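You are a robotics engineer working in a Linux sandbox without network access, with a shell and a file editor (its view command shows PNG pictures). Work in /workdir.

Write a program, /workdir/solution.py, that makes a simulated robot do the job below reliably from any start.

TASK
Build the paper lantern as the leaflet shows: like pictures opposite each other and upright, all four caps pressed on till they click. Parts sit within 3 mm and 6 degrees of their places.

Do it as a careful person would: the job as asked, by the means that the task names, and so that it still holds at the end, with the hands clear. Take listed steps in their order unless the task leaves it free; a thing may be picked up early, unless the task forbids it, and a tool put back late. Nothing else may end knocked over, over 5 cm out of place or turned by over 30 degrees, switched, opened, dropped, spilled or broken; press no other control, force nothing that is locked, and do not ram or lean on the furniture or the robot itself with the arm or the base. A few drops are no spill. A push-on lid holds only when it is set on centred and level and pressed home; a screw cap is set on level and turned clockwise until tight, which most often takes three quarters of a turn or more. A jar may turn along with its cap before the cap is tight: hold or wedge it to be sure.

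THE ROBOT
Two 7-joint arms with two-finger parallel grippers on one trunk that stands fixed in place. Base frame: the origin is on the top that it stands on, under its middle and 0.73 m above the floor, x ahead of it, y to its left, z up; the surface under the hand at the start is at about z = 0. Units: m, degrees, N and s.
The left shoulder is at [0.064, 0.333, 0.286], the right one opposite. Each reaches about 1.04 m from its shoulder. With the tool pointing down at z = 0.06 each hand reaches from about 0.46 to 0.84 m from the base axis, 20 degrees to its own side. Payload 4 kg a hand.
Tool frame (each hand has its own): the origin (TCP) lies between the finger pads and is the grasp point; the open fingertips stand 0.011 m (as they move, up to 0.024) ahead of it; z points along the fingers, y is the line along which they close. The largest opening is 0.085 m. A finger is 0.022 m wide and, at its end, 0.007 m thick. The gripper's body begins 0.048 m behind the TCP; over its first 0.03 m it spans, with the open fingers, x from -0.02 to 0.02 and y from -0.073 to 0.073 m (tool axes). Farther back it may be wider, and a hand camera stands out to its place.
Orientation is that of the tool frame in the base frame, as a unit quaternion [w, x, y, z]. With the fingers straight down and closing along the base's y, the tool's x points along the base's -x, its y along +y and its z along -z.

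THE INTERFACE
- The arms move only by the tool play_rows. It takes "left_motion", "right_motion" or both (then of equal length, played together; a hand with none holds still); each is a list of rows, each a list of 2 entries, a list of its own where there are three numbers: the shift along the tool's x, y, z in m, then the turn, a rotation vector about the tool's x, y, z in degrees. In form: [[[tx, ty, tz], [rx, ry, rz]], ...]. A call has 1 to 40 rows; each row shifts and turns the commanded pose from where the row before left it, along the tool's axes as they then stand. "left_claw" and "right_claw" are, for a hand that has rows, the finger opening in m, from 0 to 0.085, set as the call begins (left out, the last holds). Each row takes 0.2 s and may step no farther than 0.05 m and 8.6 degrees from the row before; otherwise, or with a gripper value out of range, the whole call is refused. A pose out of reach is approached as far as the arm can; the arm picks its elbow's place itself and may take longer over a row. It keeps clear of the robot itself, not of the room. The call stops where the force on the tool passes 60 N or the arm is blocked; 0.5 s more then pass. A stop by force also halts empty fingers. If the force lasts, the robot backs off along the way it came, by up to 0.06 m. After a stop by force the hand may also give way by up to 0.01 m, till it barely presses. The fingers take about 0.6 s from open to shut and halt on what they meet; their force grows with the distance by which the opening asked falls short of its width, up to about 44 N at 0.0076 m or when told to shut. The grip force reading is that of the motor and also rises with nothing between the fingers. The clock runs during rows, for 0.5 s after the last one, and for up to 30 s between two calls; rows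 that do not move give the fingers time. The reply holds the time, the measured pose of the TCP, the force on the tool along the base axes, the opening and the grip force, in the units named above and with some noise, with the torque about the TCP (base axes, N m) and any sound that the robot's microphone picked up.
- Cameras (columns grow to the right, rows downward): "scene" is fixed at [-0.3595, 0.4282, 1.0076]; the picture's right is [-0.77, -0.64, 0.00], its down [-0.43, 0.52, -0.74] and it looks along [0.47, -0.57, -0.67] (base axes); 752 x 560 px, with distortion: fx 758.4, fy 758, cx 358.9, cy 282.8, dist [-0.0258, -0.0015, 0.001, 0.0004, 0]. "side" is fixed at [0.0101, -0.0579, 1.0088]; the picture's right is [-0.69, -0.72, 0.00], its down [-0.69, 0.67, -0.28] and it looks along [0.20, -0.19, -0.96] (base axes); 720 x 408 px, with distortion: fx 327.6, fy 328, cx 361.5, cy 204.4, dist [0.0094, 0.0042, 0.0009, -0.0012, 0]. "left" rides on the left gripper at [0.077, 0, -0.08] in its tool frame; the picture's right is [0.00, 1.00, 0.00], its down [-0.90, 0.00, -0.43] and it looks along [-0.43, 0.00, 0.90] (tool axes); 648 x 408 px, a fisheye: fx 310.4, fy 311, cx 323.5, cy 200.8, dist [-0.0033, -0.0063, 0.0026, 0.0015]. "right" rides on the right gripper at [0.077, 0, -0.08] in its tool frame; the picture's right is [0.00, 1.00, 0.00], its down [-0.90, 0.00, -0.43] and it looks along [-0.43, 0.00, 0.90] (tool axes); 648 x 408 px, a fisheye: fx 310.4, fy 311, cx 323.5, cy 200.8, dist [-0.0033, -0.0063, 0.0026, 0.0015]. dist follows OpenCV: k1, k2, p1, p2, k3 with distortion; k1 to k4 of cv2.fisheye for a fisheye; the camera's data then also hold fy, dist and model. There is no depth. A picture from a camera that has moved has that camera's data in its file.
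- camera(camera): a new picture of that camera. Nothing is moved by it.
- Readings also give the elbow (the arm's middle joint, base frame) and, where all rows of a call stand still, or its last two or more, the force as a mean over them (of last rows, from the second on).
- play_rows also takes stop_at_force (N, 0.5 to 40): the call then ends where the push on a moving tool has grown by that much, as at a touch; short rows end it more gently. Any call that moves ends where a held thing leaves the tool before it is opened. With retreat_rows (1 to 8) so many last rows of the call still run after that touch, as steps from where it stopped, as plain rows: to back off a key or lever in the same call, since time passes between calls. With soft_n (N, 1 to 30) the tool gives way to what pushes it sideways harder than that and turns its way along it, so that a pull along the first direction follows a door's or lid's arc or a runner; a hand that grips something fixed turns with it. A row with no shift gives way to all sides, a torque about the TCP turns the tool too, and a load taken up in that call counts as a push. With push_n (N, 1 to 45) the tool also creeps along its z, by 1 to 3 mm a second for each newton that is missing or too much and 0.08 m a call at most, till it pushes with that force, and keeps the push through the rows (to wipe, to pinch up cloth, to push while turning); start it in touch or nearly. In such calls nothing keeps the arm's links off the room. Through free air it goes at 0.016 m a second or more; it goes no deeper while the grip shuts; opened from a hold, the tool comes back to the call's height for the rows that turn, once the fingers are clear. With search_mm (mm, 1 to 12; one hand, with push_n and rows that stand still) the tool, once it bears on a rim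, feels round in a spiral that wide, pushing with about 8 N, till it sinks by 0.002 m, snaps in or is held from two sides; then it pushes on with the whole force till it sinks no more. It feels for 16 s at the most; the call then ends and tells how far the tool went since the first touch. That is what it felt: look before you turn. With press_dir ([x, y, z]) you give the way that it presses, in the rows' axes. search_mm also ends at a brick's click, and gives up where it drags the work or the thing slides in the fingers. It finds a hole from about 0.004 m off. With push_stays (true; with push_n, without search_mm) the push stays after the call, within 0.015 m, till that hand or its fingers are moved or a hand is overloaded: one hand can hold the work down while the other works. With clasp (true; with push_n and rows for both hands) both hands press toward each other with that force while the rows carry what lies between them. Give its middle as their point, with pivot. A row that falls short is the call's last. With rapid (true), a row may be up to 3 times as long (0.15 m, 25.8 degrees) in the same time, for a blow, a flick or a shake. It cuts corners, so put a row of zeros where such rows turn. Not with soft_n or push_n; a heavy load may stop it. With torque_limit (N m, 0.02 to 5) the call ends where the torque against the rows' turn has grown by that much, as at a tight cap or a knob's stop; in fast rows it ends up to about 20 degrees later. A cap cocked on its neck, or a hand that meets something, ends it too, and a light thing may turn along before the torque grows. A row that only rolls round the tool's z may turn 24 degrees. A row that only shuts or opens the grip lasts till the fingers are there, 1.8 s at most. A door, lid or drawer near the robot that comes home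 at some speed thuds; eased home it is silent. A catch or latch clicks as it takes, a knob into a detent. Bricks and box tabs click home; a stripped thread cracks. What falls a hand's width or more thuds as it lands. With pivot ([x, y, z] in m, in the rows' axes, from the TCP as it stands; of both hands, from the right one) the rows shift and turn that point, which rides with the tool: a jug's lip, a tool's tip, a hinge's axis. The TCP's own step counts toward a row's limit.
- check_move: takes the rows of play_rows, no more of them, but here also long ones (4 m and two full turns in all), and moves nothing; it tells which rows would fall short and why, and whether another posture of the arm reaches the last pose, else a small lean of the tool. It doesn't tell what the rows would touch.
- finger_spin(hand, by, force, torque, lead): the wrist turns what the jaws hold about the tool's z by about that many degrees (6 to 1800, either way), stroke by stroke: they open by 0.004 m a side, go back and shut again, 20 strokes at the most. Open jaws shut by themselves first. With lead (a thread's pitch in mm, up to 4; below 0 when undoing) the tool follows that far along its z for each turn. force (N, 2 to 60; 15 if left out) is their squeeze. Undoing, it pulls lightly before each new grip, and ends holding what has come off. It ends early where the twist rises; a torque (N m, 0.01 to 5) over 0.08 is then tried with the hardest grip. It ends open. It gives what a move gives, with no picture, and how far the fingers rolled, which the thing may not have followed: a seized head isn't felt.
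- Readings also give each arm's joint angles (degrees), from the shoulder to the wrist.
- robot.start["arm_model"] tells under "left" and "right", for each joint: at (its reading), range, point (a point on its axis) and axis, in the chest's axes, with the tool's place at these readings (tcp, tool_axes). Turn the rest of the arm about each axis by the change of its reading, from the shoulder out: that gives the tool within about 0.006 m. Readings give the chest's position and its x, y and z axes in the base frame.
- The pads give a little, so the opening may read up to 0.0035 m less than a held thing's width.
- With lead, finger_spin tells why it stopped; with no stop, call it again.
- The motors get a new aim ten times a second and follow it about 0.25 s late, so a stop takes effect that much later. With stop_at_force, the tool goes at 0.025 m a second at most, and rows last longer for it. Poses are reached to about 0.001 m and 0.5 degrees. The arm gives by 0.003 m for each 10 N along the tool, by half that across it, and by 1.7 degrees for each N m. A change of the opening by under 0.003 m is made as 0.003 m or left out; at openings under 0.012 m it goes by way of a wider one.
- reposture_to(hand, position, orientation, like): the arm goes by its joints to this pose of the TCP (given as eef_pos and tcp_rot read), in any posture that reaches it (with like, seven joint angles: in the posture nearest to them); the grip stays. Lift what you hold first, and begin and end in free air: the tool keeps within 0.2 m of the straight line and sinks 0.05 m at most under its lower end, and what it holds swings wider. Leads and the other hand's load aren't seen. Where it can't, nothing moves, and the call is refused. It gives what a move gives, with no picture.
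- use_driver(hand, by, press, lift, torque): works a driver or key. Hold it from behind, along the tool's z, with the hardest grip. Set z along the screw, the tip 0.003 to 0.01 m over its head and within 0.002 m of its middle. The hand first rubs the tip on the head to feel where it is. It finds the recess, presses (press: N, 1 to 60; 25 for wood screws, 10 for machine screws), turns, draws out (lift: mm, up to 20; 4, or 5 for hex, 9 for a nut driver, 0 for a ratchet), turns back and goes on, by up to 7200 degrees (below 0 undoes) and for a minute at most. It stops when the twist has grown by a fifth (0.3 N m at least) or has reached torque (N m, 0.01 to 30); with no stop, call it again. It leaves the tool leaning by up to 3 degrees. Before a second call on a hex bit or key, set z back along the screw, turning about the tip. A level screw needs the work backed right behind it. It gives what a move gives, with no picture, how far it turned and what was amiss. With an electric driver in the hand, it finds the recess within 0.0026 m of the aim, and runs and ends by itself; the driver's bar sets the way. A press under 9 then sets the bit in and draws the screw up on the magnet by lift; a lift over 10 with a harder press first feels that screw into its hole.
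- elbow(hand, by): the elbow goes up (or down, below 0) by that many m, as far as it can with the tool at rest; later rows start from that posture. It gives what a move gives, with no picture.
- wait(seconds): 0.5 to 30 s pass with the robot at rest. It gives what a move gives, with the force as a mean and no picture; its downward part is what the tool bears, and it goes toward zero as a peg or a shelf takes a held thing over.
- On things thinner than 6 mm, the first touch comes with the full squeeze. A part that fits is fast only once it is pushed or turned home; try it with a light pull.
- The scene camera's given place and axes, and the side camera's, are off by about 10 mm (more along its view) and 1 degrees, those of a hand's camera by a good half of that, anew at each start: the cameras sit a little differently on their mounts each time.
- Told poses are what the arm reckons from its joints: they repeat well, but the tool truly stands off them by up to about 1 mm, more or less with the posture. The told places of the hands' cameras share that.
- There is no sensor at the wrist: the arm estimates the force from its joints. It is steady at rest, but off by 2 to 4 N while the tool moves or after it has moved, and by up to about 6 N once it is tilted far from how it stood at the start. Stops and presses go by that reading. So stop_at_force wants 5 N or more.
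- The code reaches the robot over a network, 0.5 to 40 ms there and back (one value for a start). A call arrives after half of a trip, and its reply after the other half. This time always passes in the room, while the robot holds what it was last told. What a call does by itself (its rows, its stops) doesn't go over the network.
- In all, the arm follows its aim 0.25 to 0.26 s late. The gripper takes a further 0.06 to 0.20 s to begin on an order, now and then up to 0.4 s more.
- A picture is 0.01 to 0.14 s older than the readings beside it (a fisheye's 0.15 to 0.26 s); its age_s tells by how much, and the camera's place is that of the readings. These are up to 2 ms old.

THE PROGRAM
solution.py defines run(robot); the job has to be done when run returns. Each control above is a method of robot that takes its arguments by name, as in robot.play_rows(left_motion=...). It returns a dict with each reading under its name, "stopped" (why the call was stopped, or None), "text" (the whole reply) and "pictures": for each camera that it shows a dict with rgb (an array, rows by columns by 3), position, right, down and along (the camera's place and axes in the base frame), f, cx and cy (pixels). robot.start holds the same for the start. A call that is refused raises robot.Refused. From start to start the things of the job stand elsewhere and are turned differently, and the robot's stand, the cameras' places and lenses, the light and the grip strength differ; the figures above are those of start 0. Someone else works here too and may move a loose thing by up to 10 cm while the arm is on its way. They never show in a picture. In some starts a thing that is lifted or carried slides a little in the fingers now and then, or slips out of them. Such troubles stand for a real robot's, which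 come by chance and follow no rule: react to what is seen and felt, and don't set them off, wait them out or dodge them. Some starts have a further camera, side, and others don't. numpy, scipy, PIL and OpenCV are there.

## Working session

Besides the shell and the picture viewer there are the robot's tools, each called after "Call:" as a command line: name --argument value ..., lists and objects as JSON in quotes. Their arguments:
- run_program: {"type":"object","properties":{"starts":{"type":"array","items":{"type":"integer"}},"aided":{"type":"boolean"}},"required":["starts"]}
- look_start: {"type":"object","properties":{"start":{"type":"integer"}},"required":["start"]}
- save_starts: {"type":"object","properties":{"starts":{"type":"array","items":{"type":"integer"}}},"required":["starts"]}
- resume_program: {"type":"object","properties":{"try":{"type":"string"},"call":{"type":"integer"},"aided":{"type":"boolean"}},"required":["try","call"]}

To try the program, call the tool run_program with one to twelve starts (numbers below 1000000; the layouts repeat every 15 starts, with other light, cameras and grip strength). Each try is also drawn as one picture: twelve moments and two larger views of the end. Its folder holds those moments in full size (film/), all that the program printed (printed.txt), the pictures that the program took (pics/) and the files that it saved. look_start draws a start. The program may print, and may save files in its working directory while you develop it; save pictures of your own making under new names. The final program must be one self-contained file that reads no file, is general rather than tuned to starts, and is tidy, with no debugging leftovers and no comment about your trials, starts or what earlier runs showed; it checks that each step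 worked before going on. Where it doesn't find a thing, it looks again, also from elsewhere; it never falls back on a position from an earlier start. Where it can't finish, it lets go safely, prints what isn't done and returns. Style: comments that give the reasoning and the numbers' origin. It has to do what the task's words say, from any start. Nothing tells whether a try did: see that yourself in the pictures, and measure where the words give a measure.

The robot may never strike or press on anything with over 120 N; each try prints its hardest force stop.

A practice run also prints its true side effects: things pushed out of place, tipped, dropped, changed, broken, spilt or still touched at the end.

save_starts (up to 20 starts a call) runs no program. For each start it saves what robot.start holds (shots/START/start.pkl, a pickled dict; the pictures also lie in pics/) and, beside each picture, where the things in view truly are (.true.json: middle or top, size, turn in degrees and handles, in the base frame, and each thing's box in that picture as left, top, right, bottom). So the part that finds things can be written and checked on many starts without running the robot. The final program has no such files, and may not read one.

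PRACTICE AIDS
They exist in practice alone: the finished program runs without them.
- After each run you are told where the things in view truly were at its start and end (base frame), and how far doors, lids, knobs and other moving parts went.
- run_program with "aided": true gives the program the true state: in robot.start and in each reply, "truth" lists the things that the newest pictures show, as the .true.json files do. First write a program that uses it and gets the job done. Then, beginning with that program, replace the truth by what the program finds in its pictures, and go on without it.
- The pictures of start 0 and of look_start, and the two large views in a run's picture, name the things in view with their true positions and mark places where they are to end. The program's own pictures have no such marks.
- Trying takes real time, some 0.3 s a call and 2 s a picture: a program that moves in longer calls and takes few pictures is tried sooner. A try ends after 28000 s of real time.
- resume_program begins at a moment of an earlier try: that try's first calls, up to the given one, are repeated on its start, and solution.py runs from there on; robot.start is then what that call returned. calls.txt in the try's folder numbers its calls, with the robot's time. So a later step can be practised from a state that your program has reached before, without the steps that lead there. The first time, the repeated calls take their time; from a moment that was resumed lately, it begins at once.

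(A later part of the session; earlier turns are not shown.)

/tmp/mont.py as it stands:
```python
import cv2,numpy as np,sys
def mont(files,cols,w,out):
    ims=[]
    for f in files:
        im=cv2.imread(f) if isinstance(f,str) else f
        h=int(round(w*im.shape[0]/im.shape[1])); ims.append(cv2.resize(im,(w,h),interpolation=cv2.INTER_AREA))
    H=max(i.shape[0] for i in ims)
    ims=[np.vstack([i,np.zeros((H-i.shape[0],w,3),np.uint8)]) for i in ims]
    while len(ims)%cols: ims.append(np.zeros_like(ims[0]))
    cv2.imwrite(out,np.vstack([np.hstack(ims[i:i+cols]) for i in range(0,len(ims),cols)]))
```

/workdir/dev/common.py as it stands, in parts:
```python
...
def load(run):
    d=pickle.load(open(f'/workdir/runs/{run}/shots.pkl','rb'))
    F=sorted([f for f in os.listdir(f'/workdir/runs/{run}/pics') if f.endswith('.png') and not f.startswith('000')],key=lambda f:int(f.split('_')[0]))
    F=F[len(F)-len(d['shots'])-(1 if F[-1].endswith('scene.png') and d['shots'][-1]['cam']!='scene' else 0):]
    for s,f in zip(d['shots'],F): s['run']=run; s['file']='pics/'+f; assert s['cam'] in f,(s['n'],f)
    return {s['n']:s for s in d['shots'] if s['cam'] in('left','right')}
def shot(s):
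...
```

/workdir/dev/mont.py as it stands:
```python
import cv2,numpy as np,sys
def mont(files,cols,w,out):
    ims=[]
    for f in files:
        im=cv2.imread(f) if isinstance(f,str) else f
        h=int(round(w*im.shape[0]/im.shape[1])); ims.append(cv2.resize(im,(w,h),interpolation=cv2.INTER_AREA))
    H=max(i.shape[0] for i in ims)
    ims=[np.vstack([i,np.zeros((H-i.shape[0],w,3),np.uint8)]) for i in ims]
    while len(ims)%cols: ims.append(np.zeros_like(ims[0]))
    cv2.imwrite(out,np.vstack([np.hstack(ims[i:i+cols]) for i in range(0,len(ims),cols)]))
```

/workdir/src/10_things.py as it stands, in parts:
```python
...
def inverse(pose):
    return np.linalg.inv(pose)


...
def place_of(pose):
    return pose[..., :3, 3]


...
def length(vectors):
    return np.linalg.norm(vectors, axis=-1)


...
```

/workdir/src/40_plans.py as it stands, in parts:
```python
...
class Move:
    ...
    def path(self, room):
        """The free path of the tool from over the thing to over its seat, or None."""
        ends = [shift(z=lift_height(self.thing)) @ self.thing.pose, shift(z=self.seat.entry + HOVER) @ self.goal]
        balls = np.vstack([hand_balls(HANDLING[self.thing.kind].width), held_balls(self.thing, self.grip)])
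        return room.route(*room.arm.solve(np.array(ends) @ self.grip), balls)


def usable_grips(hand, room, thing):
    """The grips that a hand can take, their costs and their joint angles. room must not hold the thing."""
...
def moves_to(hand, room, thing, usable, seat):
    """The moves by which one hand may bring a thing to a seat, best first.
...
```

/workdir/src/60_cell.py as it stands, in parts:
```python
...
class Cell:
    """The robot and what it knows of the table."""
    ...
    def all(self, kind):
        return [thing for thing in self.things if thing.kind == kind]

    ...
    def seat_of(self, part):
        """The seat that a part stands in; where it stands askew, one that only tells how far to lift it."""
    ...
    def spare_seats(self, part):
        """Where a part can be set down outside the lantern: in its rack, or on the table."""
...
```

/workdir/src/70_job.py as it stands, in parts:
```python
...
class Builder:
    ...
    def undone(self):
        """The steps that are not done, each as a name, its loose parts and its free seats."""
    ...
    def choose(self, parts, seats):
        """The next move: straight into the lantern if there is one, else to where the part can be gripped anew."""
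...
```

```bash
cd /workdir && cat >> dev/common.py <<'EOF'
def cell_at(s):
    """A Cell with the model and readings of a saved shot; its robot cannot move."""
    class R: pass
    r=R(); r.start=dict(_m); r.start.update(s['state']); r.Refused=RuntimeError
    c=Cell(r); v,T=shot(s); c.things=T
    for h,m,k in zip(c.hands,s['mounts'],s['held']):
        h.mount=m.copy(); h.doubt=0.003
        if k is not None: h.held=T[k]; h.grip=inverse(T[k].pose)@h.tool
    for t in T:
        if t.host is not None: t.seat=c.seat_of(t) or t.seat
    g=np.array([(x,y) for x in np.arange(0.1,0.6,0.02) for y in np.arange(-0.6,0.6,0.02)]); c.spots=g[np.argsort(length(g-(0.4,0)))]
    return c
EOF
cat > /tmp/t1.py <<'EOF'
import sys; sys.path.insert(0,'/workdir/dev')
from common import *
S=load(sys.argv[1]); s=list(S.values())[-1]; c=cell_at(s); b=Builder(c)
for t in c.all('cap'): t.built_in=t.host is not None
print([(u[0],[p.place for p in u[1]],[place_of(x.pose) for x in u[2]]) for u in b.undone()])
_,parts,seats=b.undone()[0]
for p in parts:
  for h in c.hands:
    room=h.room([p],True); u=usable_grips(h,room,p); print(h.side,len(u[0]),[len(list(moves_to(h,room,p,u,x))) for x in seats])
    for x in seats:
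        print([m.path(room) is not None for m in itertools.islice(moves_to(h,room,p,u,x),6)])
print([(x.host, place_of(x.pose).round(2).tolist()) for x in c.spare_seats(parts[0])][:8])
t0=time.time()
try: m=b.choose(parts,seats); print(m.hand.side,place_of(m.goal),m.cost)
except Exception as e: print(e)
print(time.time()-t0)
EOF
OPENBLAS_NUM_THREADS=1 python /tmp/t1.py 019_start16; sed -n '/^MOVE.*cap/,$p' runs/019_start25/printed.txt | grep -v "^END\|^  *$\|CHECK" | cut -c1-150 | grep -v " base(\| panel\| post" | tail -62
```

```text
[('put in 1 cap', [array([ 0.298, -0.234,  0.011])], [array([ 0.315, -0.089,  0.169])])]
left 0 [0]
[]
right 0 [0]
[]
[(None, [0.38, -0.0, 0.0]), (None, [0.28, -0.02, 0.0]), (None, [0.42, 0.18, 0.0]), (None, [0.52, 0.18, 0.0]), (None, [0.18, -0.0, 0.0]), (None, [0.38, 0.01, 0.01]), (None, [0.37, -0.0, 0.01]), (None, [0.38, -0.01, 0.01])]
neither arm can bring the cap to its place
5.016853332519531
MOVE [519] t=710 right cap [-0.016 -0.348  0.   ] cost 102 lean 45/45 cpu 1.9
    [523] fetch cap(1) 0.19 by [0. 0. 0.] 0.0 err [1.1 0.7 0. ] 0.1 t0 
Going on after this: the cap is not where it was
    [545] best_fit cap(1) 0.74 by [0.7 0.2 0. ] 0.0 err [0.6 1.5 0. ] -0.0 t0 
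    [545] best_fit cap(1) 0.82 by [0.6 0.3 0. ] 0.0 err [0.7 0.7 0. ] -0.2 t0 
MOVE [545] t=786 right cap [-0.016 -0.348  0.   ] cost 102 lean 45/45 cpu 1.8
    [553] fetch cap(1) 0.17 by [0. 0. 0.] 0.0 err [1.1 0.7 0. ] 0.1 t0 
Going on after this: the cap is not where it was
    [575] best_fit cap(1) 0.73 by [-0.  -0.1  0. ] 0.0 err [0.6 1.4 0. ] -0.0 t0 
    [575] best_fit cap(1) 0.84 by [0.1 0.1 0. ] 0.0 err [0.7 0.8 0. ] -0.2 t0 
MOVE [575] t=858 right cap [-0.016 -0.348  0.   ] cost 102 lean 45/45 cpu 1.0
    [583] fetch cap(1) 0.19 by [0. 0. 0.] 0.0 err [1.1 0.7 0. ] 0.1 t0 
Going on after this: the cap is not where it was
    [605] best_fit cap(1) 0.79 by [0.2 0.1 0. ] 0.0 err [0.8 1.5 0. ] -0.1 t0 
    [605] best_fit cap(1) 0.87 by [0.1 0.  0. ] 0.0 err [0.8 0.8 0. ] -0.2 t0 
MOVE [605] t=930 right cap [-0.016 -0.348  0.   ] cost 102 lean 45/45 cpu 1.0
    [613] fetch cap(1) 0.19 by [0. 0. 0.] 0.0 err [1.1 0.7 0. ] 0.1 t0 
Going on after this: the cap is not where it was
    [634] best_fit cap(1) 0.80 by [-0.   0.1  0. ] 0.0 err [0.8 1.6 0. ] -0.1 t0 
    [634] best_fit cap(1) 0.85 by [-0.   0.1  0. ] 0.0 err [0.8 0.9 0. ] -0.2 t0 
MOVE [634] t=998 right cap [-0.016 -0.348  0.   ] cost 102 lean 45/45 cpu 1.0
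    [642] fetch cap(1) 0.19 by [0. 0. 0.] 0.0 err [1.1 0.7 0. ] 0.1 t0 
    [657] look_at_held cap(1) 0.00 by [ 0.  0. -0.] 0.0 err [ 1.7  0.5 -0.6] 0.1 t1 
    [661] look_at_held cap(1) 0.87 by [ 0.   0.  -0.2] 0.1 err [-1.1 -0.6  0.3] 0.1 t1 
    [674] best_fit cap(1) 0.73 by [ 0.  0. -0.] 0.0 err [ 0.7  0.5 -2. ] 0.3 t0 
  [687] t=1059.6 play_rows  ['heard: snap'] [0.2741, -0.1663, 0.2151] F [0.1, 0.0, 14.8] 0.0 24.6
MOVE [690] t=1063 right cap [-0.003 -0.25   0.   ] cost 92 lean 45/45 cpu 1.1
    [694] fetch cap(1) 0.95 by [-1.8 -0.4  0. ] 0.0 err [-1.   0.5  0. ] -0.2 t0 
    [709] look_at_held cap(1) 0.86 by [-0.   0.  -0.1] 0.0 err [-1.5  0.3 -0.5] -0.2 t1 
    [713] look_at_held cap(1) 0.84 by [ 0.  -0.   0.4] 0.0 err [-0.7  1.3 -0.1] 0.3 t1 
    [729] best_fit cap(1) 0.93 by [ 0.5 -0.2  1.1] 0.2 err [-0.2  0.6 -0.9] -0.5 t0 
  [742] t=1126.1 play_rows  ['heard: snap'] [0.1584, -0.156, 0.2151] F [0.3, -0.7, 14.0] 0.0 24.4
MOVE [745] t=1130 left cap [ 0.07  -0.153  0.   ] cost 1 lean 0/0 cpu 1.6
    [753] fetch cap(1) 0.86 by [-0.  -0.3  0. ] 0.0 err [0.7 1.3 0. ] -0.1 t0 
    [768] look_at_held cap(1) 0.93 by [-0.   0.   0.4] 0.1 err [0.9 0.8 0.8] -0.1 t0 
    [772] look_at_held cap(1) 0.76 by [0.  0.2 0.4] 0.0 err [1.  1.5 0.9] 0.5 t0 
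    [788] best_fit cap(1) 0.79 by [-0.2  0.7  2.9] 0.3 err [0.5 1.9 0.9] 0.2 t0 
Going on after this: the cap does not sit right
    [800] best_fit cap(1) 0.79 by [-0. -0.  0.] 0.0 err [0.2 1.7 0.9] 0.2 t0 
Cannot finish: neither arm can bring the cap to its place
Not done: put in 2 cap
real time 677 s, cpu 179 s
```

```bash
cd /workdir; wc -l src/*.py dev/*.py; cat src/00*.py 2>/dev/null; cat src/10_things.py
```

```text
   280 src/10_things.py
   222 src/20_arms.py
   431 src/30_vision.py
   146 src/40_plans.py
   249 src/50_hands.py
   343 src/60_cell.py
   315 src/70_job.py
    47 dev/cam0.py
   104 dev/common.py
    10 dev/ed.py
    64 dev/exp_full_aided.py
    15 dev/feas.py
    26 dev/judge.py
    19 dev/layouts.py
   107 dev/lib0.py
    10 dev/mont.py
    17 dev/slides.py
    75 dev/trace.py
  2480 total
"""Builds the paper lantern: candle, four posts, toadstool panels, fir panels, crown, four caps.

The program keeps a model of the table: every thing is a few convex solids with a colour and a
pose. The hand cameras fill that model in, and correct it just before each grip and each fit.
Grips and paths are chosen by trying candidates against the model, every fit is made with a
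guarded move, and every part is looked at again before the next one is fetched.

Units are m, degrees and N. A pose is a 4 x 4 matrix in the robot's base frame.
"""
import heapq
import itertools

import cv2
import numpy as np
from scipy.optimize import linear_sum_assignment
from scipy.spatial import ConvexHull
from scipy.spatial.transform import Rotation


class Trouble(Exception):
    """A step did not work; the text says what was seen or felt."""


class OutOfReach(Trouble):
    """A move was not begun, as no path was found or the arm could not follow it."""


class Stuck(Exception):
    """The job cannot be finished; the text says why."""


# ------------------------------------------------------------------------------------------ poses

def shift(x=0.0, y=0.0, z=0.0):
    pose = np.eye(4)
    pose[:3, 3] = x, y, z
    return pose


def turn(axis, degrees):
    """Rotation about 'x', 'y' or 'z'; an array of angles gives a stack of poses."""
    angle = np.radians(degrees)
    pose = np.tile(np.eye(4), np.shape(angle) + (1, 1))
    i, j = {'x': (1, 2), 'y': (2, 0), 'z': (0, 1)}[axis]
    pose[..., i, i] = pose[..., j, j] = np.cos(angle)
    pose[..., j, i] = np.sin(angle)
    pose[..., i, j] = -np.sin(angle)
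    return pose


def nudge(step):
    """Pose from a shift and a rotation vector in radians."""
    pose = shift(*step[:3])
    pose[:3, :3] = Rotation.from_rotvec(step[3:6]).as_matrix()
    return pose


def step_between(start, end):
    """Shift and rotation vector (radians), in the axes of start, that lead to end."""
    pose = inverse(start) @ end
    return np.r_[pose[:3, 3], Rotation.from_matrix(pose[:3, :3]).as_rotvec()]


def on_table(x, y, yaw=0.0, z=0.0):
    return shift(x, y, z) @ turn('z', yaw)


def inverse(pose):
    return np.linalg.inv(pose)


def carry(pose, points):
    """Points of a frame, expressed in that frame's parent."""
    return np.asarray(points) @ np.swapaxes(pose[..., :3, :3], -1, -2) + pose[..., None, :3, 3]


def place_of(pose):
    return pose[..., :3, 3]


def yaw_of(pose):
    return np.degrees(np.arctan2(pose[..., 1, 0], pose[..., 0, 0]))


def lean_of(tool):
    """Degrees between the fingers and straight down."""
    return np.degrees(np.arccos(np.clip(-tool[..., 2, 2], -1, 1)))


def apart(first, second):
    """Distance and angle between two poses."""
    step = step_between(first, second)
    return length(step[:3]), np.degrees(length(step[3:]))


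def near(first, second, distance, angle):
    return np.less(apart(first, second), (distance, angle)).all()


def wrap(degrees, period=360.0):
    return (degrees + period / 2) % period - period / 2


def length(vectors):
    return np.linalg.norm(vectors, axis=-1)


def unit(vectors):
    return vectors / (length(vectors)[..., None] + 1e-12)


def flattened(turned):
    """A rotation matrix, turned the least so that one of its axes stands upright."""
    axis = turned[:, np.abs(turned[2]).argmax()]
    axis = axis * np.sign(axis[2])
    return Rotation.from_rotvec(unit(np.cross(axis, (0, 0, 1))) * np.arccos(min(1, axis[2]))).as_matrix() @ turned


DOWN = np.diag([-1.0, 1.0, -1.0, 1.0])      # fingers down, closing along y
QUARTERS = (0, 90, 180, 270)


# ----------------------------------------------------------------------------------------- things

class Solid:
    """A convex piece of a thing: corners and faces for the cameras, a bounding box for paths."""

    def __init__(self, points, colour, frame=np.eye(4), round_=False, mark=False):
        low, high = points.min(0), points.max(0)
        self.frame, self.half = frame @ shift(*(low + high) / 2), (high - low) / 2
        self.points = carry(frame, points)
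        self.faces = np.unique(ConvexHull(self.points).equations.round(7), axis=0)
        self.colour, self.round = colour, round_
        self.mark = mark        # a mark is the mouth of a hole: seen, but in nobody's way

    def holds(self, points):
        return (points @ self.faces[:, :3].T + self.faces[:, 3] < 0).all(-1)


def block(size, at, colour, frame=np.eye(4), mark=False):
    """A box that stands on the point at."""
    corners = np.array(list(itertools.product((-0.5, 0.5), (-0.5, 0.5), (0, 1)))) * size
    return Solid(corners, colour, frame @ shift(*at), mark=mark)


def lathe(profile, at, colour, mark=False):
    """A round solid from (radius, height) pairs."""
    angles = np.radians(np.arange(0, 360, 15))
    rings = [np.c_[r * np.cos(angles), r * np.sin(angles), np.full(len(angles), z)] for r, z in profile]
    return Solid(np.vstack(rings), colour, shift(*at), round_=True, mark=mark)


# The kit's sizes were measured in close pictures and by touch. A thing's origin is the middle of
# its foot, z is up as it stands in the lantern.
CORNER = 0.058          # sockets, posts, panels and crown holes lie this far from the middle
BASE_TOP = 0.026
TENON = 0.014           # a post's square foot, which sinks into the socket
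SHOULDER = 0.145        # of a post, over its foot; the pin stands on it
PIN = 0.024
PANEL_HEIGHT = 0.130
CROWN_THICK = 0.012
CAP_HEIGHT = 0.022
RECESS = 0.010          # the candle sinks this far into the base
CROWN_SEAT = BASE_TOP - TENON + SHOULDER
CORNERS = [(x * CORNER, y * CORNER) for x, y in ((-1, -1), (1, -1), (1, 1), (-1, 1))]
FILM = 0.0002           # thickness given to a mark

SHAPES = {
    'base': [block((0.156, 0.156, BASE_TOP), (0, 0, 0), 'brown')]
    + [block((0.0124, 0.0124, FILM), (x, y, BASE_TOP), 'hole', mark=True) for x, y in CORNERS],
    'candle': [lathe([(0.020, 0), (0.020, 0.050)], (0, 0, 0), 'white'),
               lathe([(0.003, 0), (0.005, 0.008), (0.001, 0.022)], (0, 0, 0.050), 'flame')],
    'post': [block((0.020, 0.020, SHOULDER - TENON), (0, 0, TENON), 'wood'),
             block((0.012, 0.012, TENON), (0, 0, 0), 'wood'),
             lathe([(0.004, 0), (0.004, 0.019), (0.002, PIN)], (0, 0, SHOULDER), 'wood')],
    'panel': [block((0.104, 0.0054, PANEL_HEIGHT), (0, 0, 0), 'wood')],
    'crown': [block((0.152, 0.030, CROWN_THICK), (0, 0.061, 0), 'brown', turn('z', a)) for a in QUARTERS]
    + [lathe([(0.00475, 0), (0.00475, FILM)], (x, y, CROWN_THICK), 'hole', mark=True) for x, y in CORNERS],
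    'cap': [lathe([(0.011, 0), (0.011, 0.013), (0.0095, 0.0175), (0.006, 0.0207), (0.001, CAP_HEIGHT)],
                  (0, 0, 0), 'brown')],
    'post rack': [block((0.200, 0.052, 0.024), (0, 0, 0), 'orange')],
    'panel rack': [block((0.132, 0.180, 0.028), (0, 0, 0), 'orange')],
    'paper box': [block((0.215, 0.155, 0.025), (0, 0, 0), 'white')],
    'leaflet': [block((0.420, 0.004, 0.300), (0, 0, 0), 'white', shift(0, -0.0945, 0.004) @ turn('x', -30)),
                block((0.420, 0.193, 0.004), (0, 0, 0), 'white')]
    + [block((0.004, 0.100, 0.170), (x, 0.040, 0), 'white') for x in (-0.13, 0.13)],
}

# For each host and kind of part: where the parts stand in it, and how far they slide down into it.
# A post's grooves face its own +x and +y, and so its two neighbours in the lantern.
SEATS = {
    'post rack': {'post': ([shift(x, 0, 0.010) for x in (-0.075, -0.025, 0.025, 0.075)], TENON)},
    'panel rack': {'panel': ([shift(0, y, 0.006) for y in (-0.0675, -0.0225, 0.0225, 0.0675)], 0.022)},
    'base': {
        'candle': ([shift(z=BASE_TOP - RECESS)], RECESS),
        'post': ([turn('z', a) @ shift(-CORNER, -CORNER, BASE_TOP - TENON) for a in QUARTERS], TENON),
        'panel': ([turn('z', a) @ shift(0, -CORNER, BASE_TOP) for a in QUARTERS], CROWN_SEAT - BASE_TOP),
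        'crown': ([shift(z=CROWN_SEAT)], PIN),
        'cap': ([shift(x, y, CROWN_SEAT + CROWN_THICK) for x, y in CORNERS], PIN - CROWN_THICK),
    },
}
PERIODS = {'leaflet': 360, 'panel rack': 180, 'post rack': 180, 'base': 90, 'crown': 90, 'paper box': 180}


class Seat:
    """A place for a part: in the lantern, in a rack or, with no host, on the table."""

    def __init__(self, host, local, entry):
        self.host, self.local = host, local
        self.entry = entry      # how far the part slides down into it

    @property
    def pose(self):
        return self.local if self.host is None else self.host.pose @ self.local


class Thing:
    def __init__(self, kind, pose, seat=None):
        self.kind, self.pose, self.seat, self.solids = kind, pose, seat, SHAPES[kind]
        self.radius = max(length(solid.points).max() for solid in self.solids)
        self.picture = None     # of a panel: 'toadstool' or 'fir'
        self.built_in = False   # seen to sit right in the lantern
        self.seats = {part: [Seat(self, place, entry) for place in places]
                      for part, (places, entry) in SEATS.get(kind, {}).items()}

    @property
    def host(self):
        return self.seat and self.seat.host

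    @property
    def place(self):
        return place_of(self.pose)

    @property
    def middle(self):
        points = carry(self.pose, np.vstack([solid.points for solid in self.solids]))
        return (points.min(0) + points.max(0)) / 2

    def laid_flat(self, pose):
        """The pose nearest to this one in which it rests on the table."""
        corners = np.vstack([solid.points for solid in self.solids])
        middle, flat = (corners.min(0) + corners.max(0)) / 2, np.eye(4)
        flat[:3, :3] = flattened(pose[:3, :3])
        flat = shift(*carry(pose, [middle])[0]) @ flat @ shift(*-middle)
        return shift(z=-carry(flat, corners)[:, 2].min()) @ flat

    @property
    def pale(self):
        return self.solids[0].colour in ('wood', 'white')

    @property
    def shades(self):
        """The colours that its pixels may have."""
        own = {solid.colour for solid in self.solids} | {'hole'}
        return tuple(sorted(own | {'white', 'toadstool', 'fir'} if self.kind == 'panel' else own))

    def core(self, count=80):
        """Points spread through its body, in its own frame."""
        corners = np.vstack([solid.points for solid in self.solids])
        points = np.random.default_rng(0).uniform(corners.min(0), corners.max(0), (4 * count, 3))
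        return points[np.any([solid.holds(points) for solid in self.solids], 0)][:count]

    def skin(self, spacing=0.016):
        """Points on the edges of its solids' boxes, in its own frame, to test a path with."""
        points = []
        for solid in self.solids:
            if not solid.mark:
                axes = [np.linspace(-h, h, int(np.ceil(2 * h / spacing)) + 1) for h in solid.half]
                grid = np.array(list(itertools.product(*axes)))
                points.append(carry(solid.frame, grid[np.isclose(np.abs(grid), solid.half).sum(1) >= 2]))
        return np.vstack(points)


def move_group(group, pose):
    """Moves things together, so that the first comes to a pose."""
    move = pose @ inverse(group[0].pose)
    for thing in group:
        thing.pose = move @ thing.pose
```

```bash
cd /workdir; cat src/20_arms.py; cat src/40_plans.py
```

```text
# ------------------------------------------------------------------------------ arms and free room

def fingertips(opening):
    """How far the fingertips stand ahead of the TCP: they swing on links 57 mm long."""
    return np.sqrt(0.05715 ** 2 - (opening / 2 - 0.0049) ** 2) - 0.032


def hand_balls(opening):
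    """The hand and wrist as balls (x, y, z, radius) in the tool frame, drawn round their outline."""
    tip, gap, balls = fingertips(opening), opening / 2, []
    for side in (-1, 1):
        balls += [(x, side * (gap + 0.004), tip - 0.004, 0.004) for x in (-0.008, 0, 0.008)]
        balls += [(x, side * (gap + 0.007), tip - back, 0.007)
                  for x in (-0.005, 0.005) for back in (0.013, 0.024, 0.035)]
        balls += [(x, side * (gap + out), tip - 0.05, 0.011) for x in (-0.007, 0.007) for out in (0.009, 0.022)]
        balls += [(0, side * (0.039 + 0.55 * gap), tip - 0.072, 0.016),
                  (0, side * (0.052 + 0.2 * gap), -0.075, 0.016)]
    balls += [(0, y, z, 0.021) for y in (-0.022, 0, 0.022) for z in (-0.069, -0.092)]       # palm
    balls += [(0, 0, z, 0.043) for z in (-0.128, -0.165, -0.2, -0.24, -0.28)]               # body and wrist
    balls += [(0.083, 0, -0.1, 0.022), (0.055, 0, -0.118, 0.012)]                           # camera
    balls += [(-0.043, 0, -0.104, 0.025)]                                                   # box opposite
    balls += [(0.058, y, -0.157, 0.022) for y in (-0.03, 0, 0.03)]                          # wrist module
    return np.array(balls)


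def held_balls(thing, grip):
    """A held thing as balls of no size in the tool frame; grip is the tool's pose in the thing's."""
    points = carry(inverse(grip), thing.skin())
    return np.c_[points, np.zeros(len(points))]


def gap_to_rod(points, start, end, radius):
    """Distance of points (..., n, 3) from a rod with round ends (..., 3)."""
    start, along = start[..., None, :], (end - start)[..., None, :]
    share = np.clip(((points - start) * along).sum(-1) / (along ** 2).sum(-1), 0, 1)
    return length(points - start - share[..., None] * along) - radius


def gaps_to(things, points, radii, far=0.04, table=True):
    """Distance of balls from the things and the table; exact up to far."""
    flat, radii = points.reshape(-1, 3), np.broadcast_to(radii, points.shape[:-1]).ravel()
    low = np.flatnonzero(flat[:, 2] - radii < 0.3 + far)
    gaps = flat[:, 2] - radii if table else np.full(len(flat), far)
    for thing in things:
        near = low[length(flat[low] - thing.place) < thing.radius + radii[low] + far]
        for solid in thing.solids if len(near) else ():
            if not solid.mark:
                local = np.abs(carry(inverse(thing.pose @ solid.frame), flat[near]))
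                if solid.round:
                    local[:, 0], local[:, 1] = np.hypot(local[:, 0], local[:, 1]), -1
                out = local - solid.half
                gap = length(np.maximum(out, 0)) + np.minimum(out.max(1), 0) - radii[near]
                gaps[near] = np.minimum(gaps[near], gap)
    return gaps.reshape(points.shape[:-1])


class Arm:
    """Shoulder, elbow and wrist of one arm. Angles count about +z and +y of the upright arm."""

    THICK = 0.055       # radius that takes in the links and their joint housings

    def __init__(self, model, chest):
        points, axes = np.array(model['point']) + chest, np.array(model['axis'])
        self.shoulder = np.array([points[0, 0], points[0, 1], points[1, 2]])
        self.foot = self.shoulder * (1, 1, 0)
        links = np.diff([self.foot, points[1], points[3], points[5], np.array(model['tcp']) + chest], axis=0)
        self.upper, self.fore, self.hand = length(links[1:])
        self.signs = np.ones(7)
        self.signs[::2] = np.sign((axes[::2] * links).sum(1))
        self.low, self.high = np.array(model['range']).T

    def chain(self, q):
        """Elbow, wrist and tool pose for rows of joint angles."""
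        q = np.asarray(q, float).T
        elbow = shift(*self.shoulder) @ turn('z', q[0]) @ turn('y', q[1]) @ turn('z', q[2]) @ shift(z=self.upper)
        wrist = elbow @ turn('y', q[3]) @ turn('z', q[4]) @ shift(z=self.fore)
        tool = wrist @ turn('y', q[5]) @ turn('z', q[6] + 180) @ shift(z=self.hand)
        return place_of(elbow), place_of(wrist), tool

    def solve(self, tool):
        """Joint angles with the elbow straight up; out of reach, the elbow comes out stretched."""
        x, y, z = np.moveaxis(place_of(tool) - self.hand * tool[..., :3, 2] - self.shoulder, -1, 0)
        span = x * x + y * y + z * z - self.upper ** 2 - self.fore ** 2
        bend = np.arccos(np.clip(span / (2 * self.upper * self.fore), -1, 1))
        lean = (np.arctan2(np.hypot(x, y), z)
                - np.arctan2(self.fore * np.sin(bend), self.upper + self.fore * np.cos(bend)))
        swing = np.arctan2(y, x)
        m = turn('y', -np.degrees(lean + bend)) @ turn('z', -np.degrees(swing)) @ tool @ turn('z', 180)
        return np.degrees(np.stack([swing, lean, 0 * lean, bend, np.arctan2(m[..., 1, 2], m[..., 0, 2]),
                                    np.arccos(np.clip(m[..., 2, 2], -1, 1)),
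                                    np.arctan2(m[..., 2, 1], -m[..., 2, 0])], -1))

    def slack(self, q):
        """Degrees left to the nearest limit, after a reserve for the arm's own choice of elbow.

        A stretched elbow or wrist counts as a limit too: rows do not get through there.
        """
        low = np.maximum(self.low + (10, 5, 0, 0, 0, 0, 12), (-180, -180, -180, 15, -100, 15, -180))
        high = np.minimum(self.high - (10, 5, 0, 3, 0, 3, 12), (180, 180, 180, 180, 100, 180, 180))
        return np.minimum(q - low, high - q).min(-1)

    def balls(self, q, tool_balls):
        """Centres (..., n, 3) and radii of hand, wrist, forearm and upper arm, in that order."""
        elbow, wrist, tool = self.chain(q)
        links = [wrist + (elbow - wrist) * t for t in np.linspace(0, 1, 6)]
        links += [elbow + (self.shoulder - elbow) * t for t in np.linspace(0, 1, 9)[1:-1]]
        return (np.concatenate([carry(tool, tool_balls[:, :3]), np.stack(links, -2)], -2),
                np.r_[tool_balls[:, 3], np.full(len(links), self.THICK)])


class Room:
    """What one arm has to keep clear of: the table, the things on it, the mast and both arms."""

    MAST = [(np.array([0, 0, 0.0]), np.array([0, 0, 0.05]), 0.055),           # clamp between the arms
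            (np.array([0, 0, 0.08]), np.array([-0.22, 0, 1.0]), 0.03)]        # the mast leans back
    ROBOT_GAP = 0.01        # the arm's own guard wants more room than its outline takes

    def __init__(self, arm, things, other_arm, other_q):
        self.arm, self.things = arm, things
        elbow, wrist, tool = other_arm.chain(other_q)
        self.rods = self.MAST + [(other_arm.foot, other_arm.shoulder, Arm.THICK),
                                 (other_arm.shoulder, elbow, Arm.THICK), (elbow, wrist, Arm.THICK),
                                 (wrist, place_of(tool) - 0.05 * tool[:3, 2], 0.09)]

    def clearance(self, q, tool_balls):
        """Least distance of the arm from anything, for rows of joint angles.

        Parts far from the fingertips are known less well, so they are taken up to 8 mm larger.
        """
        arm, n = self.arm, len(tool_balls)
        points, radii = arm.balls(q.reshape(-1, 7), tool_balls)
        radii = radii + np.clip(0.25 * (radii - 0.008), 0, 0.008)
        gap = gaps_to(self.things, points, radii).min(-1)
        for start, end, radius in self.rods:
            gap = np.minimum(gap, (gap_to_rod(points, start, end, radius + self.ROBOT_GAP) - radii).min(-1))
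        own = gap_to_rod(points[:, :n], arm.foot, arm.shoulder, 0.048)
        own = np.minimum(own, gap_to_rod(points[:, :n], arm.shoulder, points[:, n + 5], Arm.THICK))
        return np.minimum(gap, (own - radii[:n]).min(-1)).reshape(q.shape[:-1])

    def allows(self, poses, tool_balls, margin):
        """For a stack of tool poses: whether each is within reach and clear by margin."""
        q = self.arm.solve(poses)
        good = self.arm.slack(q) > 0
        if good.any():
            good[good] = self.clearance(q[good], tool_balls) > margin
        return good

    def route(self, start, end, tool_balls, margin=0.015):
        """A free path between two sets of joint angles, as legs of tool poses, or None.

        Legs are straight in joint space, which keeps them within the limits and bends them round
        the arm's own foot. Where an end lies closer to something than margin, the margin grows
        from there along the way.
        """
        arm, ends = self.arm, np.array([start, end])
        at_ends = np.minimum(self.clearance(ends, tool_balls), margin) - 0.001
        end_places = place_of(arm.chain(ends)[2])

        def free(q):
            away = length(place_of(arm.chain(q)[2])[:, None] - end_places) + 0.002 * np.abs(q[:, 6:] - ends[:, 6])
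            return self.clearance(q, tool_balls) > np.minimum(margin, (at_ends + 0.15 * away).min(1))

        for stops in itertools.chain(self.detours(start, end), self.rambles(start, end, free)):
            legs = [self.leg(a, b) for a, b in zip(stops, stops[1:])]
            q = np.vstack(legs)
            if free(q[::4]).all() and free(q).all():
                return [arm.chain(leg)[2] for leg in legs]
        return None

    def detours(self, start, end):
        """Plain paths as lists of stops: straight first, then lifted and bent outward more and more."""
        arm = self.arm

        def moved(q, height, out=0):
            tool = arm.chain(q)[2]
            outward = unit((place_of(tool) - arm.shoulder) * (1, 1, 0))
            via = arm.solve(shift(*(outward * out + (0, 0, max(0, height - tool[2, 3])))) @ tool)
            via[6] = q[6] + wrap(via[6] - q[6])
            return via

        yield start, end
        for height in np.arange(min(arm.chain(q)[2][2, 3] for q in (start, end)), 0.56, 0.035):
            first, last = moved(start, height), moved(end, height)
            choices = [[first], [last], [first, last]]
            for out in (0, 0.08, -0.08, 0.16, -0.16):
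                half = moved((start + end) / 2, height, out)
                choices += [[half], [first, half, last]]
            yield from ([start, *vias, end] for vias in choices if all(arm.slack(via) > 0 for via in vias))

    def rambles(self, start, end, free):
        """A path for tight places: trees grow from both ends toward chance postures until they meet."""
        chance, weights = np.random.default_rng(0), np.array([1, 1, 0, 1, 0.5, 0.5, 0.2])
        trees = [[[start]], [[end]]]            # each branch lists its stops from the root on

        def grow(tree, aim):
            branch = min(tree, key=lambda stops: length((stops[-1] - aim) * weights))
            leg = self.leg(branch[-1], aim)
            reached = np.argmin(np.r_[free(leg[1:]), False])
            tree += [branch + [leg[n]] for n in {reached // 2, reached} if n]
            return branch + [leg[reached]], reached == len(leg) - 1

        for count in range(400):
            aim = start + (end - start) * chance.uniform() + chance.normal(0, 1, 7) * (20, 0, 0, 0, 10, 0, 25)
            aim[1], aim[3] = chance.uniform(-25, 55), 144 - abs(chance.normal(0, 40))
            aim[5] = 180 - aim[1] - aim[3] + chance.normal(10, 25)      # fingers roughly down
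            if self.arm.slack(aim) > 0:
                one = grow(trees[count % 2], aim)[0]
                other, met = grow(trees[1 - count % 2], one[-1])
                if met:
                    stops, short = (one + other[::-1] if count % 2 == 0 else other + one[::-1]), [0]
                    while short[-1] < len(stops) - 1:
                        short.append(next((n for n in range(len(stops) - 1, short[-1], -1)
                                           if free(self.leg(stops[short[-1]], stops[n])).all()), short[-1] + 1))
                    yield [stops[n] for n in short]

    def leg(self, start, end):
        """Joint angles from start to end, about 15 mm or 5 degrees of the tool apart."""
        tool = self.arm.chain(np.linspace(start, end, 5))[2]
        count = max(length(np.diff(place_of(tool), axis=0)).sum() / 0.015, np.abs(end - start).max() / 5)
        return np.linspace(start, end, int(count) + 2)


# -------------------------------------------------------------------------------- choosing a grip

class Handling:
    """How one kind of part is held and put in."""

    def __init__(self, width, spots, yaws, standoff, push, twins, rests):
        self.width = width          # between the pads
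        self.spots = spots          # where the middle of the pads' last 22 mm may lie, best first
        self.yaws = yaws            # directions in which the fingers may close on it
        self.standoff = standoff    # the hand looks from so far behind the grip, clear of the part
        self.push = push            # the force that tells that it goes no farther into its seat
        self.twins = [turn('z', yaw) for yaw in twins]      # turns that leave it the same
        self.rests = rests          # attitudes in which it may be set down on the table
        self.opening = width + 0.022


ROUND = range(0, 360, 30)
STANDING, LYING = np.eye(4), turn('x', 90)
HANDLING = {
    'candle': Handling(0.040, [shift(z=0.034)], ROUND, 0.075, 8, ROUND, [STANDING, LYING]),
    'post': Handling(0.020, [shift(z=0.123)], QUARTERS, 0.080, 12, [0], [LYING]),
    'panel': Handling(0.005, [shift(x, 0, 0.110) for x in (0, -0.015, 0.015)], (0, 180), 0.075, 12, (0, 180), []),
    'crown': Handling(0.030, [turn('z', a) @ shift(x, 0.061, 0.006) for x in (0, -0.012, 0.012) for a in QUARTERS],
                      (0, 180), 0.075, 12, QUARTERS, [STANDING]),
    'cap': Handling(0.022, [shift(z=0.008)], ROUND, 0.055, 8, ROUND, [STANDING, LYING]),
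}
HOVER = 0.018       # a part waits so far over the mouth of its seat, and is lifted so far over what held it


def twins_of(part):
    """Turns that leave a part the same; a round one may have any yaw."""
    return turn('z', np.arange(0, 360, 2)) if part.solids[0].round else HANDLING[part.kind].twins


def grips(thing):
    """Tool poses in the thing's frame that grip it as it lies, and how awkward each is.

    The hand may lean about the line that the fingers close along; that keeps the pads flat on the
    part and brings places near the arm's foot or far from it within reach.
    """
    handling, found, costs = HANDLING[thing.kind], [], []
    pad = fingertips(handling.width) - 0.011
    corners = [(x, y, pad + 0.011) for x in (-0.011, 0.011) for y in (-handling.width / 2, handling.width / 2)]
    for spot, yaw, lean in itertools.product(handling.spots, handling.yaws, range(-180, 180, 15)):
        tool = thing.pose @ spot @ turn('z', yaw) @ DOWN @ turn('y', lean) @ shift(z=-pad)
        rise = max(0, 0.002 - carry(tool, corners)[:, 2].min())         # fingertips stay off the table
        if tool[2, 2] < -0.2 and abs(tool[2, 1]) < 0.75 and rise < 0.0125:
            found.append(inverse(thing.pose) @ shift(z=rise) @ tool)
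            costs.append(lean_of(tool) + 600 * abs((inverse(spot) @ shift())[0, 3]))
    return np.array(found).reshape(-1, 4, 4), np.array(costs)


def way_in(tool, handling, rise):
    """The straight moves at a grip or a release: backed off, there, and risen with the part."""
    return np.stack([tool @ shift(z=-handling.standoff), tool @ shift(z=-handling.standoff / 2), tool,
                     shift(z=rise / 2) @ tool, shift(z=rise) @ tool], -3)


def lift_height(thing):
    """How far a thing has to go straight up to come free of what it stands in."""
    return HOVER + (0.01 if thing.seat is None else thing.seat.entry)


class Move:
    """One way to bring a thing to a seat: grip is the tool's pose in the thing's frame, twin the
    turn by which the thing ends up in its seat."""

    def __init__(self, hand, thing, grip, seat, twin, cost):
        self.hand, self.thing, self.grip, self.seat, self.twin, self.cost = hand, thing, grip, seat, twin, cost

    @property
    def goal(self):
        return self.seat.pose @ self.twin

    def path(self, room):
        """The free path of the tool from over the thing to over its seat, or None."""
        ends = [shift(z=lift_height(self.thing)) @ self.thing.pose, shift(z=self.seat.entry + HOVER) @ self.goal]
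        balls = np.vstack([hand_balls(HANDLING[self.thing.kind].width), held_balls(self.thing, self.grip)])
        return room.route(*room.arm.solve(np.array(ends) @ self.grip), balls)


def usable_grips(hand, room, thing):
    """The grips that a hand can take, their costs and their joint angles. room must not hold the thing."""
    handling = HANDLING[thing.kind]
    if hand.held is thing:
        return hand.grip[None], np.zeros(1), room.arm.solve(way_in(hand.tool[None], handling, 0)[:, 2:])
    balls = hand_balls(handling.opening)
    held, costs = grips(thing)
    picks = way_in(thing.pose @ held, handling, lift_height(thing))
    itself = gaps_to([thing], carry(picks[:, :3], balls[:, :3]), balls[:, 3]).min((1, 2)) > 0.001
    good = itself & room.allows(picks, balls, 0.001).all(1)
    return held[good], costs[good], room.arm.solve(picks[good])


def moves_to(hand, room, thing, usable, seat):
    """The moves by which one hand may bring a thing to a seat, best first.

    Both ends are tested here, the path between them is not.
    """
    handling, arm = HANDLING[thing.kind], room.arm
    held, costs, picks = usable
    tools = (seat.pose @ np.array(handling.twins))[:, None] @ held
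    ends = way_in(tools, handling, seat.entry + HOVER)
    q = arm.solve(ends)
    slack = np.minimum(arm.slack(q).min(-1), arm.slack(picks).min(-1))
    travel = np.abs(q[..., -1, :] - picks[:, -1]) @ (0.03, 0, 0, 0, 0.05, 0, 0.04)
    costs = costs + lean_of(tools) + travel + 1.5 * np.maximum(0, 12 - slack)
    order = [np.unravel_index(i, costs.shape) for i in np.argsort(costs, axis=None) if slack.flat[i] > 0]
    balls = hand_balls(handling.width + 0.014)
    for first in range(0, len(order), 20):
        batch = order[first:first + 20]
        for at, clear in zip(batch, room.allows(np.array([ends[at] for at in batch]), balls, 0.001).all(1)):
            if clear and not hand.avoids(tools[at]) and not hand.avoids(thing.pose @ held[at[1]]):
                yield Move(hand, thing, held[at[1]], seat, handling.twins[at[0]], costs[at])


def best_move(hands, things, seats, patience=12):
    """The move to make next, when any of the things may go to any of the seats; or None.

    All things are paired with seats at once, so that the last ones are still within one arm's
    reach. The hardest pair goes first, while there is most room round the seats.
    """
    offers = {}
    for row, thing in enumerate(things):
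        able = [hand for hand in hands if hand.held is thing] or hands
        rooms = [hand.room([thing], planning=True) for hand in able]
        usable = [usable_grips(hand, room, thing) for hand, room in zip(able, rooms)]
        for column, seat in enumerate(seats):
            moves = [moves_to(hand, room, thing, held, seat) for hand, room, held in zip(able, rooms, usable)]
            offers[row, column] = heapq.merge(*moves, key=lambda move: move.cost)
    best = {pair: next(moves, None) for pair, moves in offers.items()}
    for _ in range(patience):
        costs = np.full((len(things), len(seats)), 1000.0)
        for pair, move in best.items():
            costs[pair] = move.cost if move else costs[pair]
        pairs = [pair for pair in zip(*linear_sum_assignment(costs ** 2)) if best[pair]]
        if not pairs:
            break
        pair = max(pairs, key=lambda pair: costs[pair])
        move = best[pair]
        if move.path(move.hand.room([move.thing], planning=True)) is not None:
            return move
        best[pair] = next(offers[pair], None)
    return None
```

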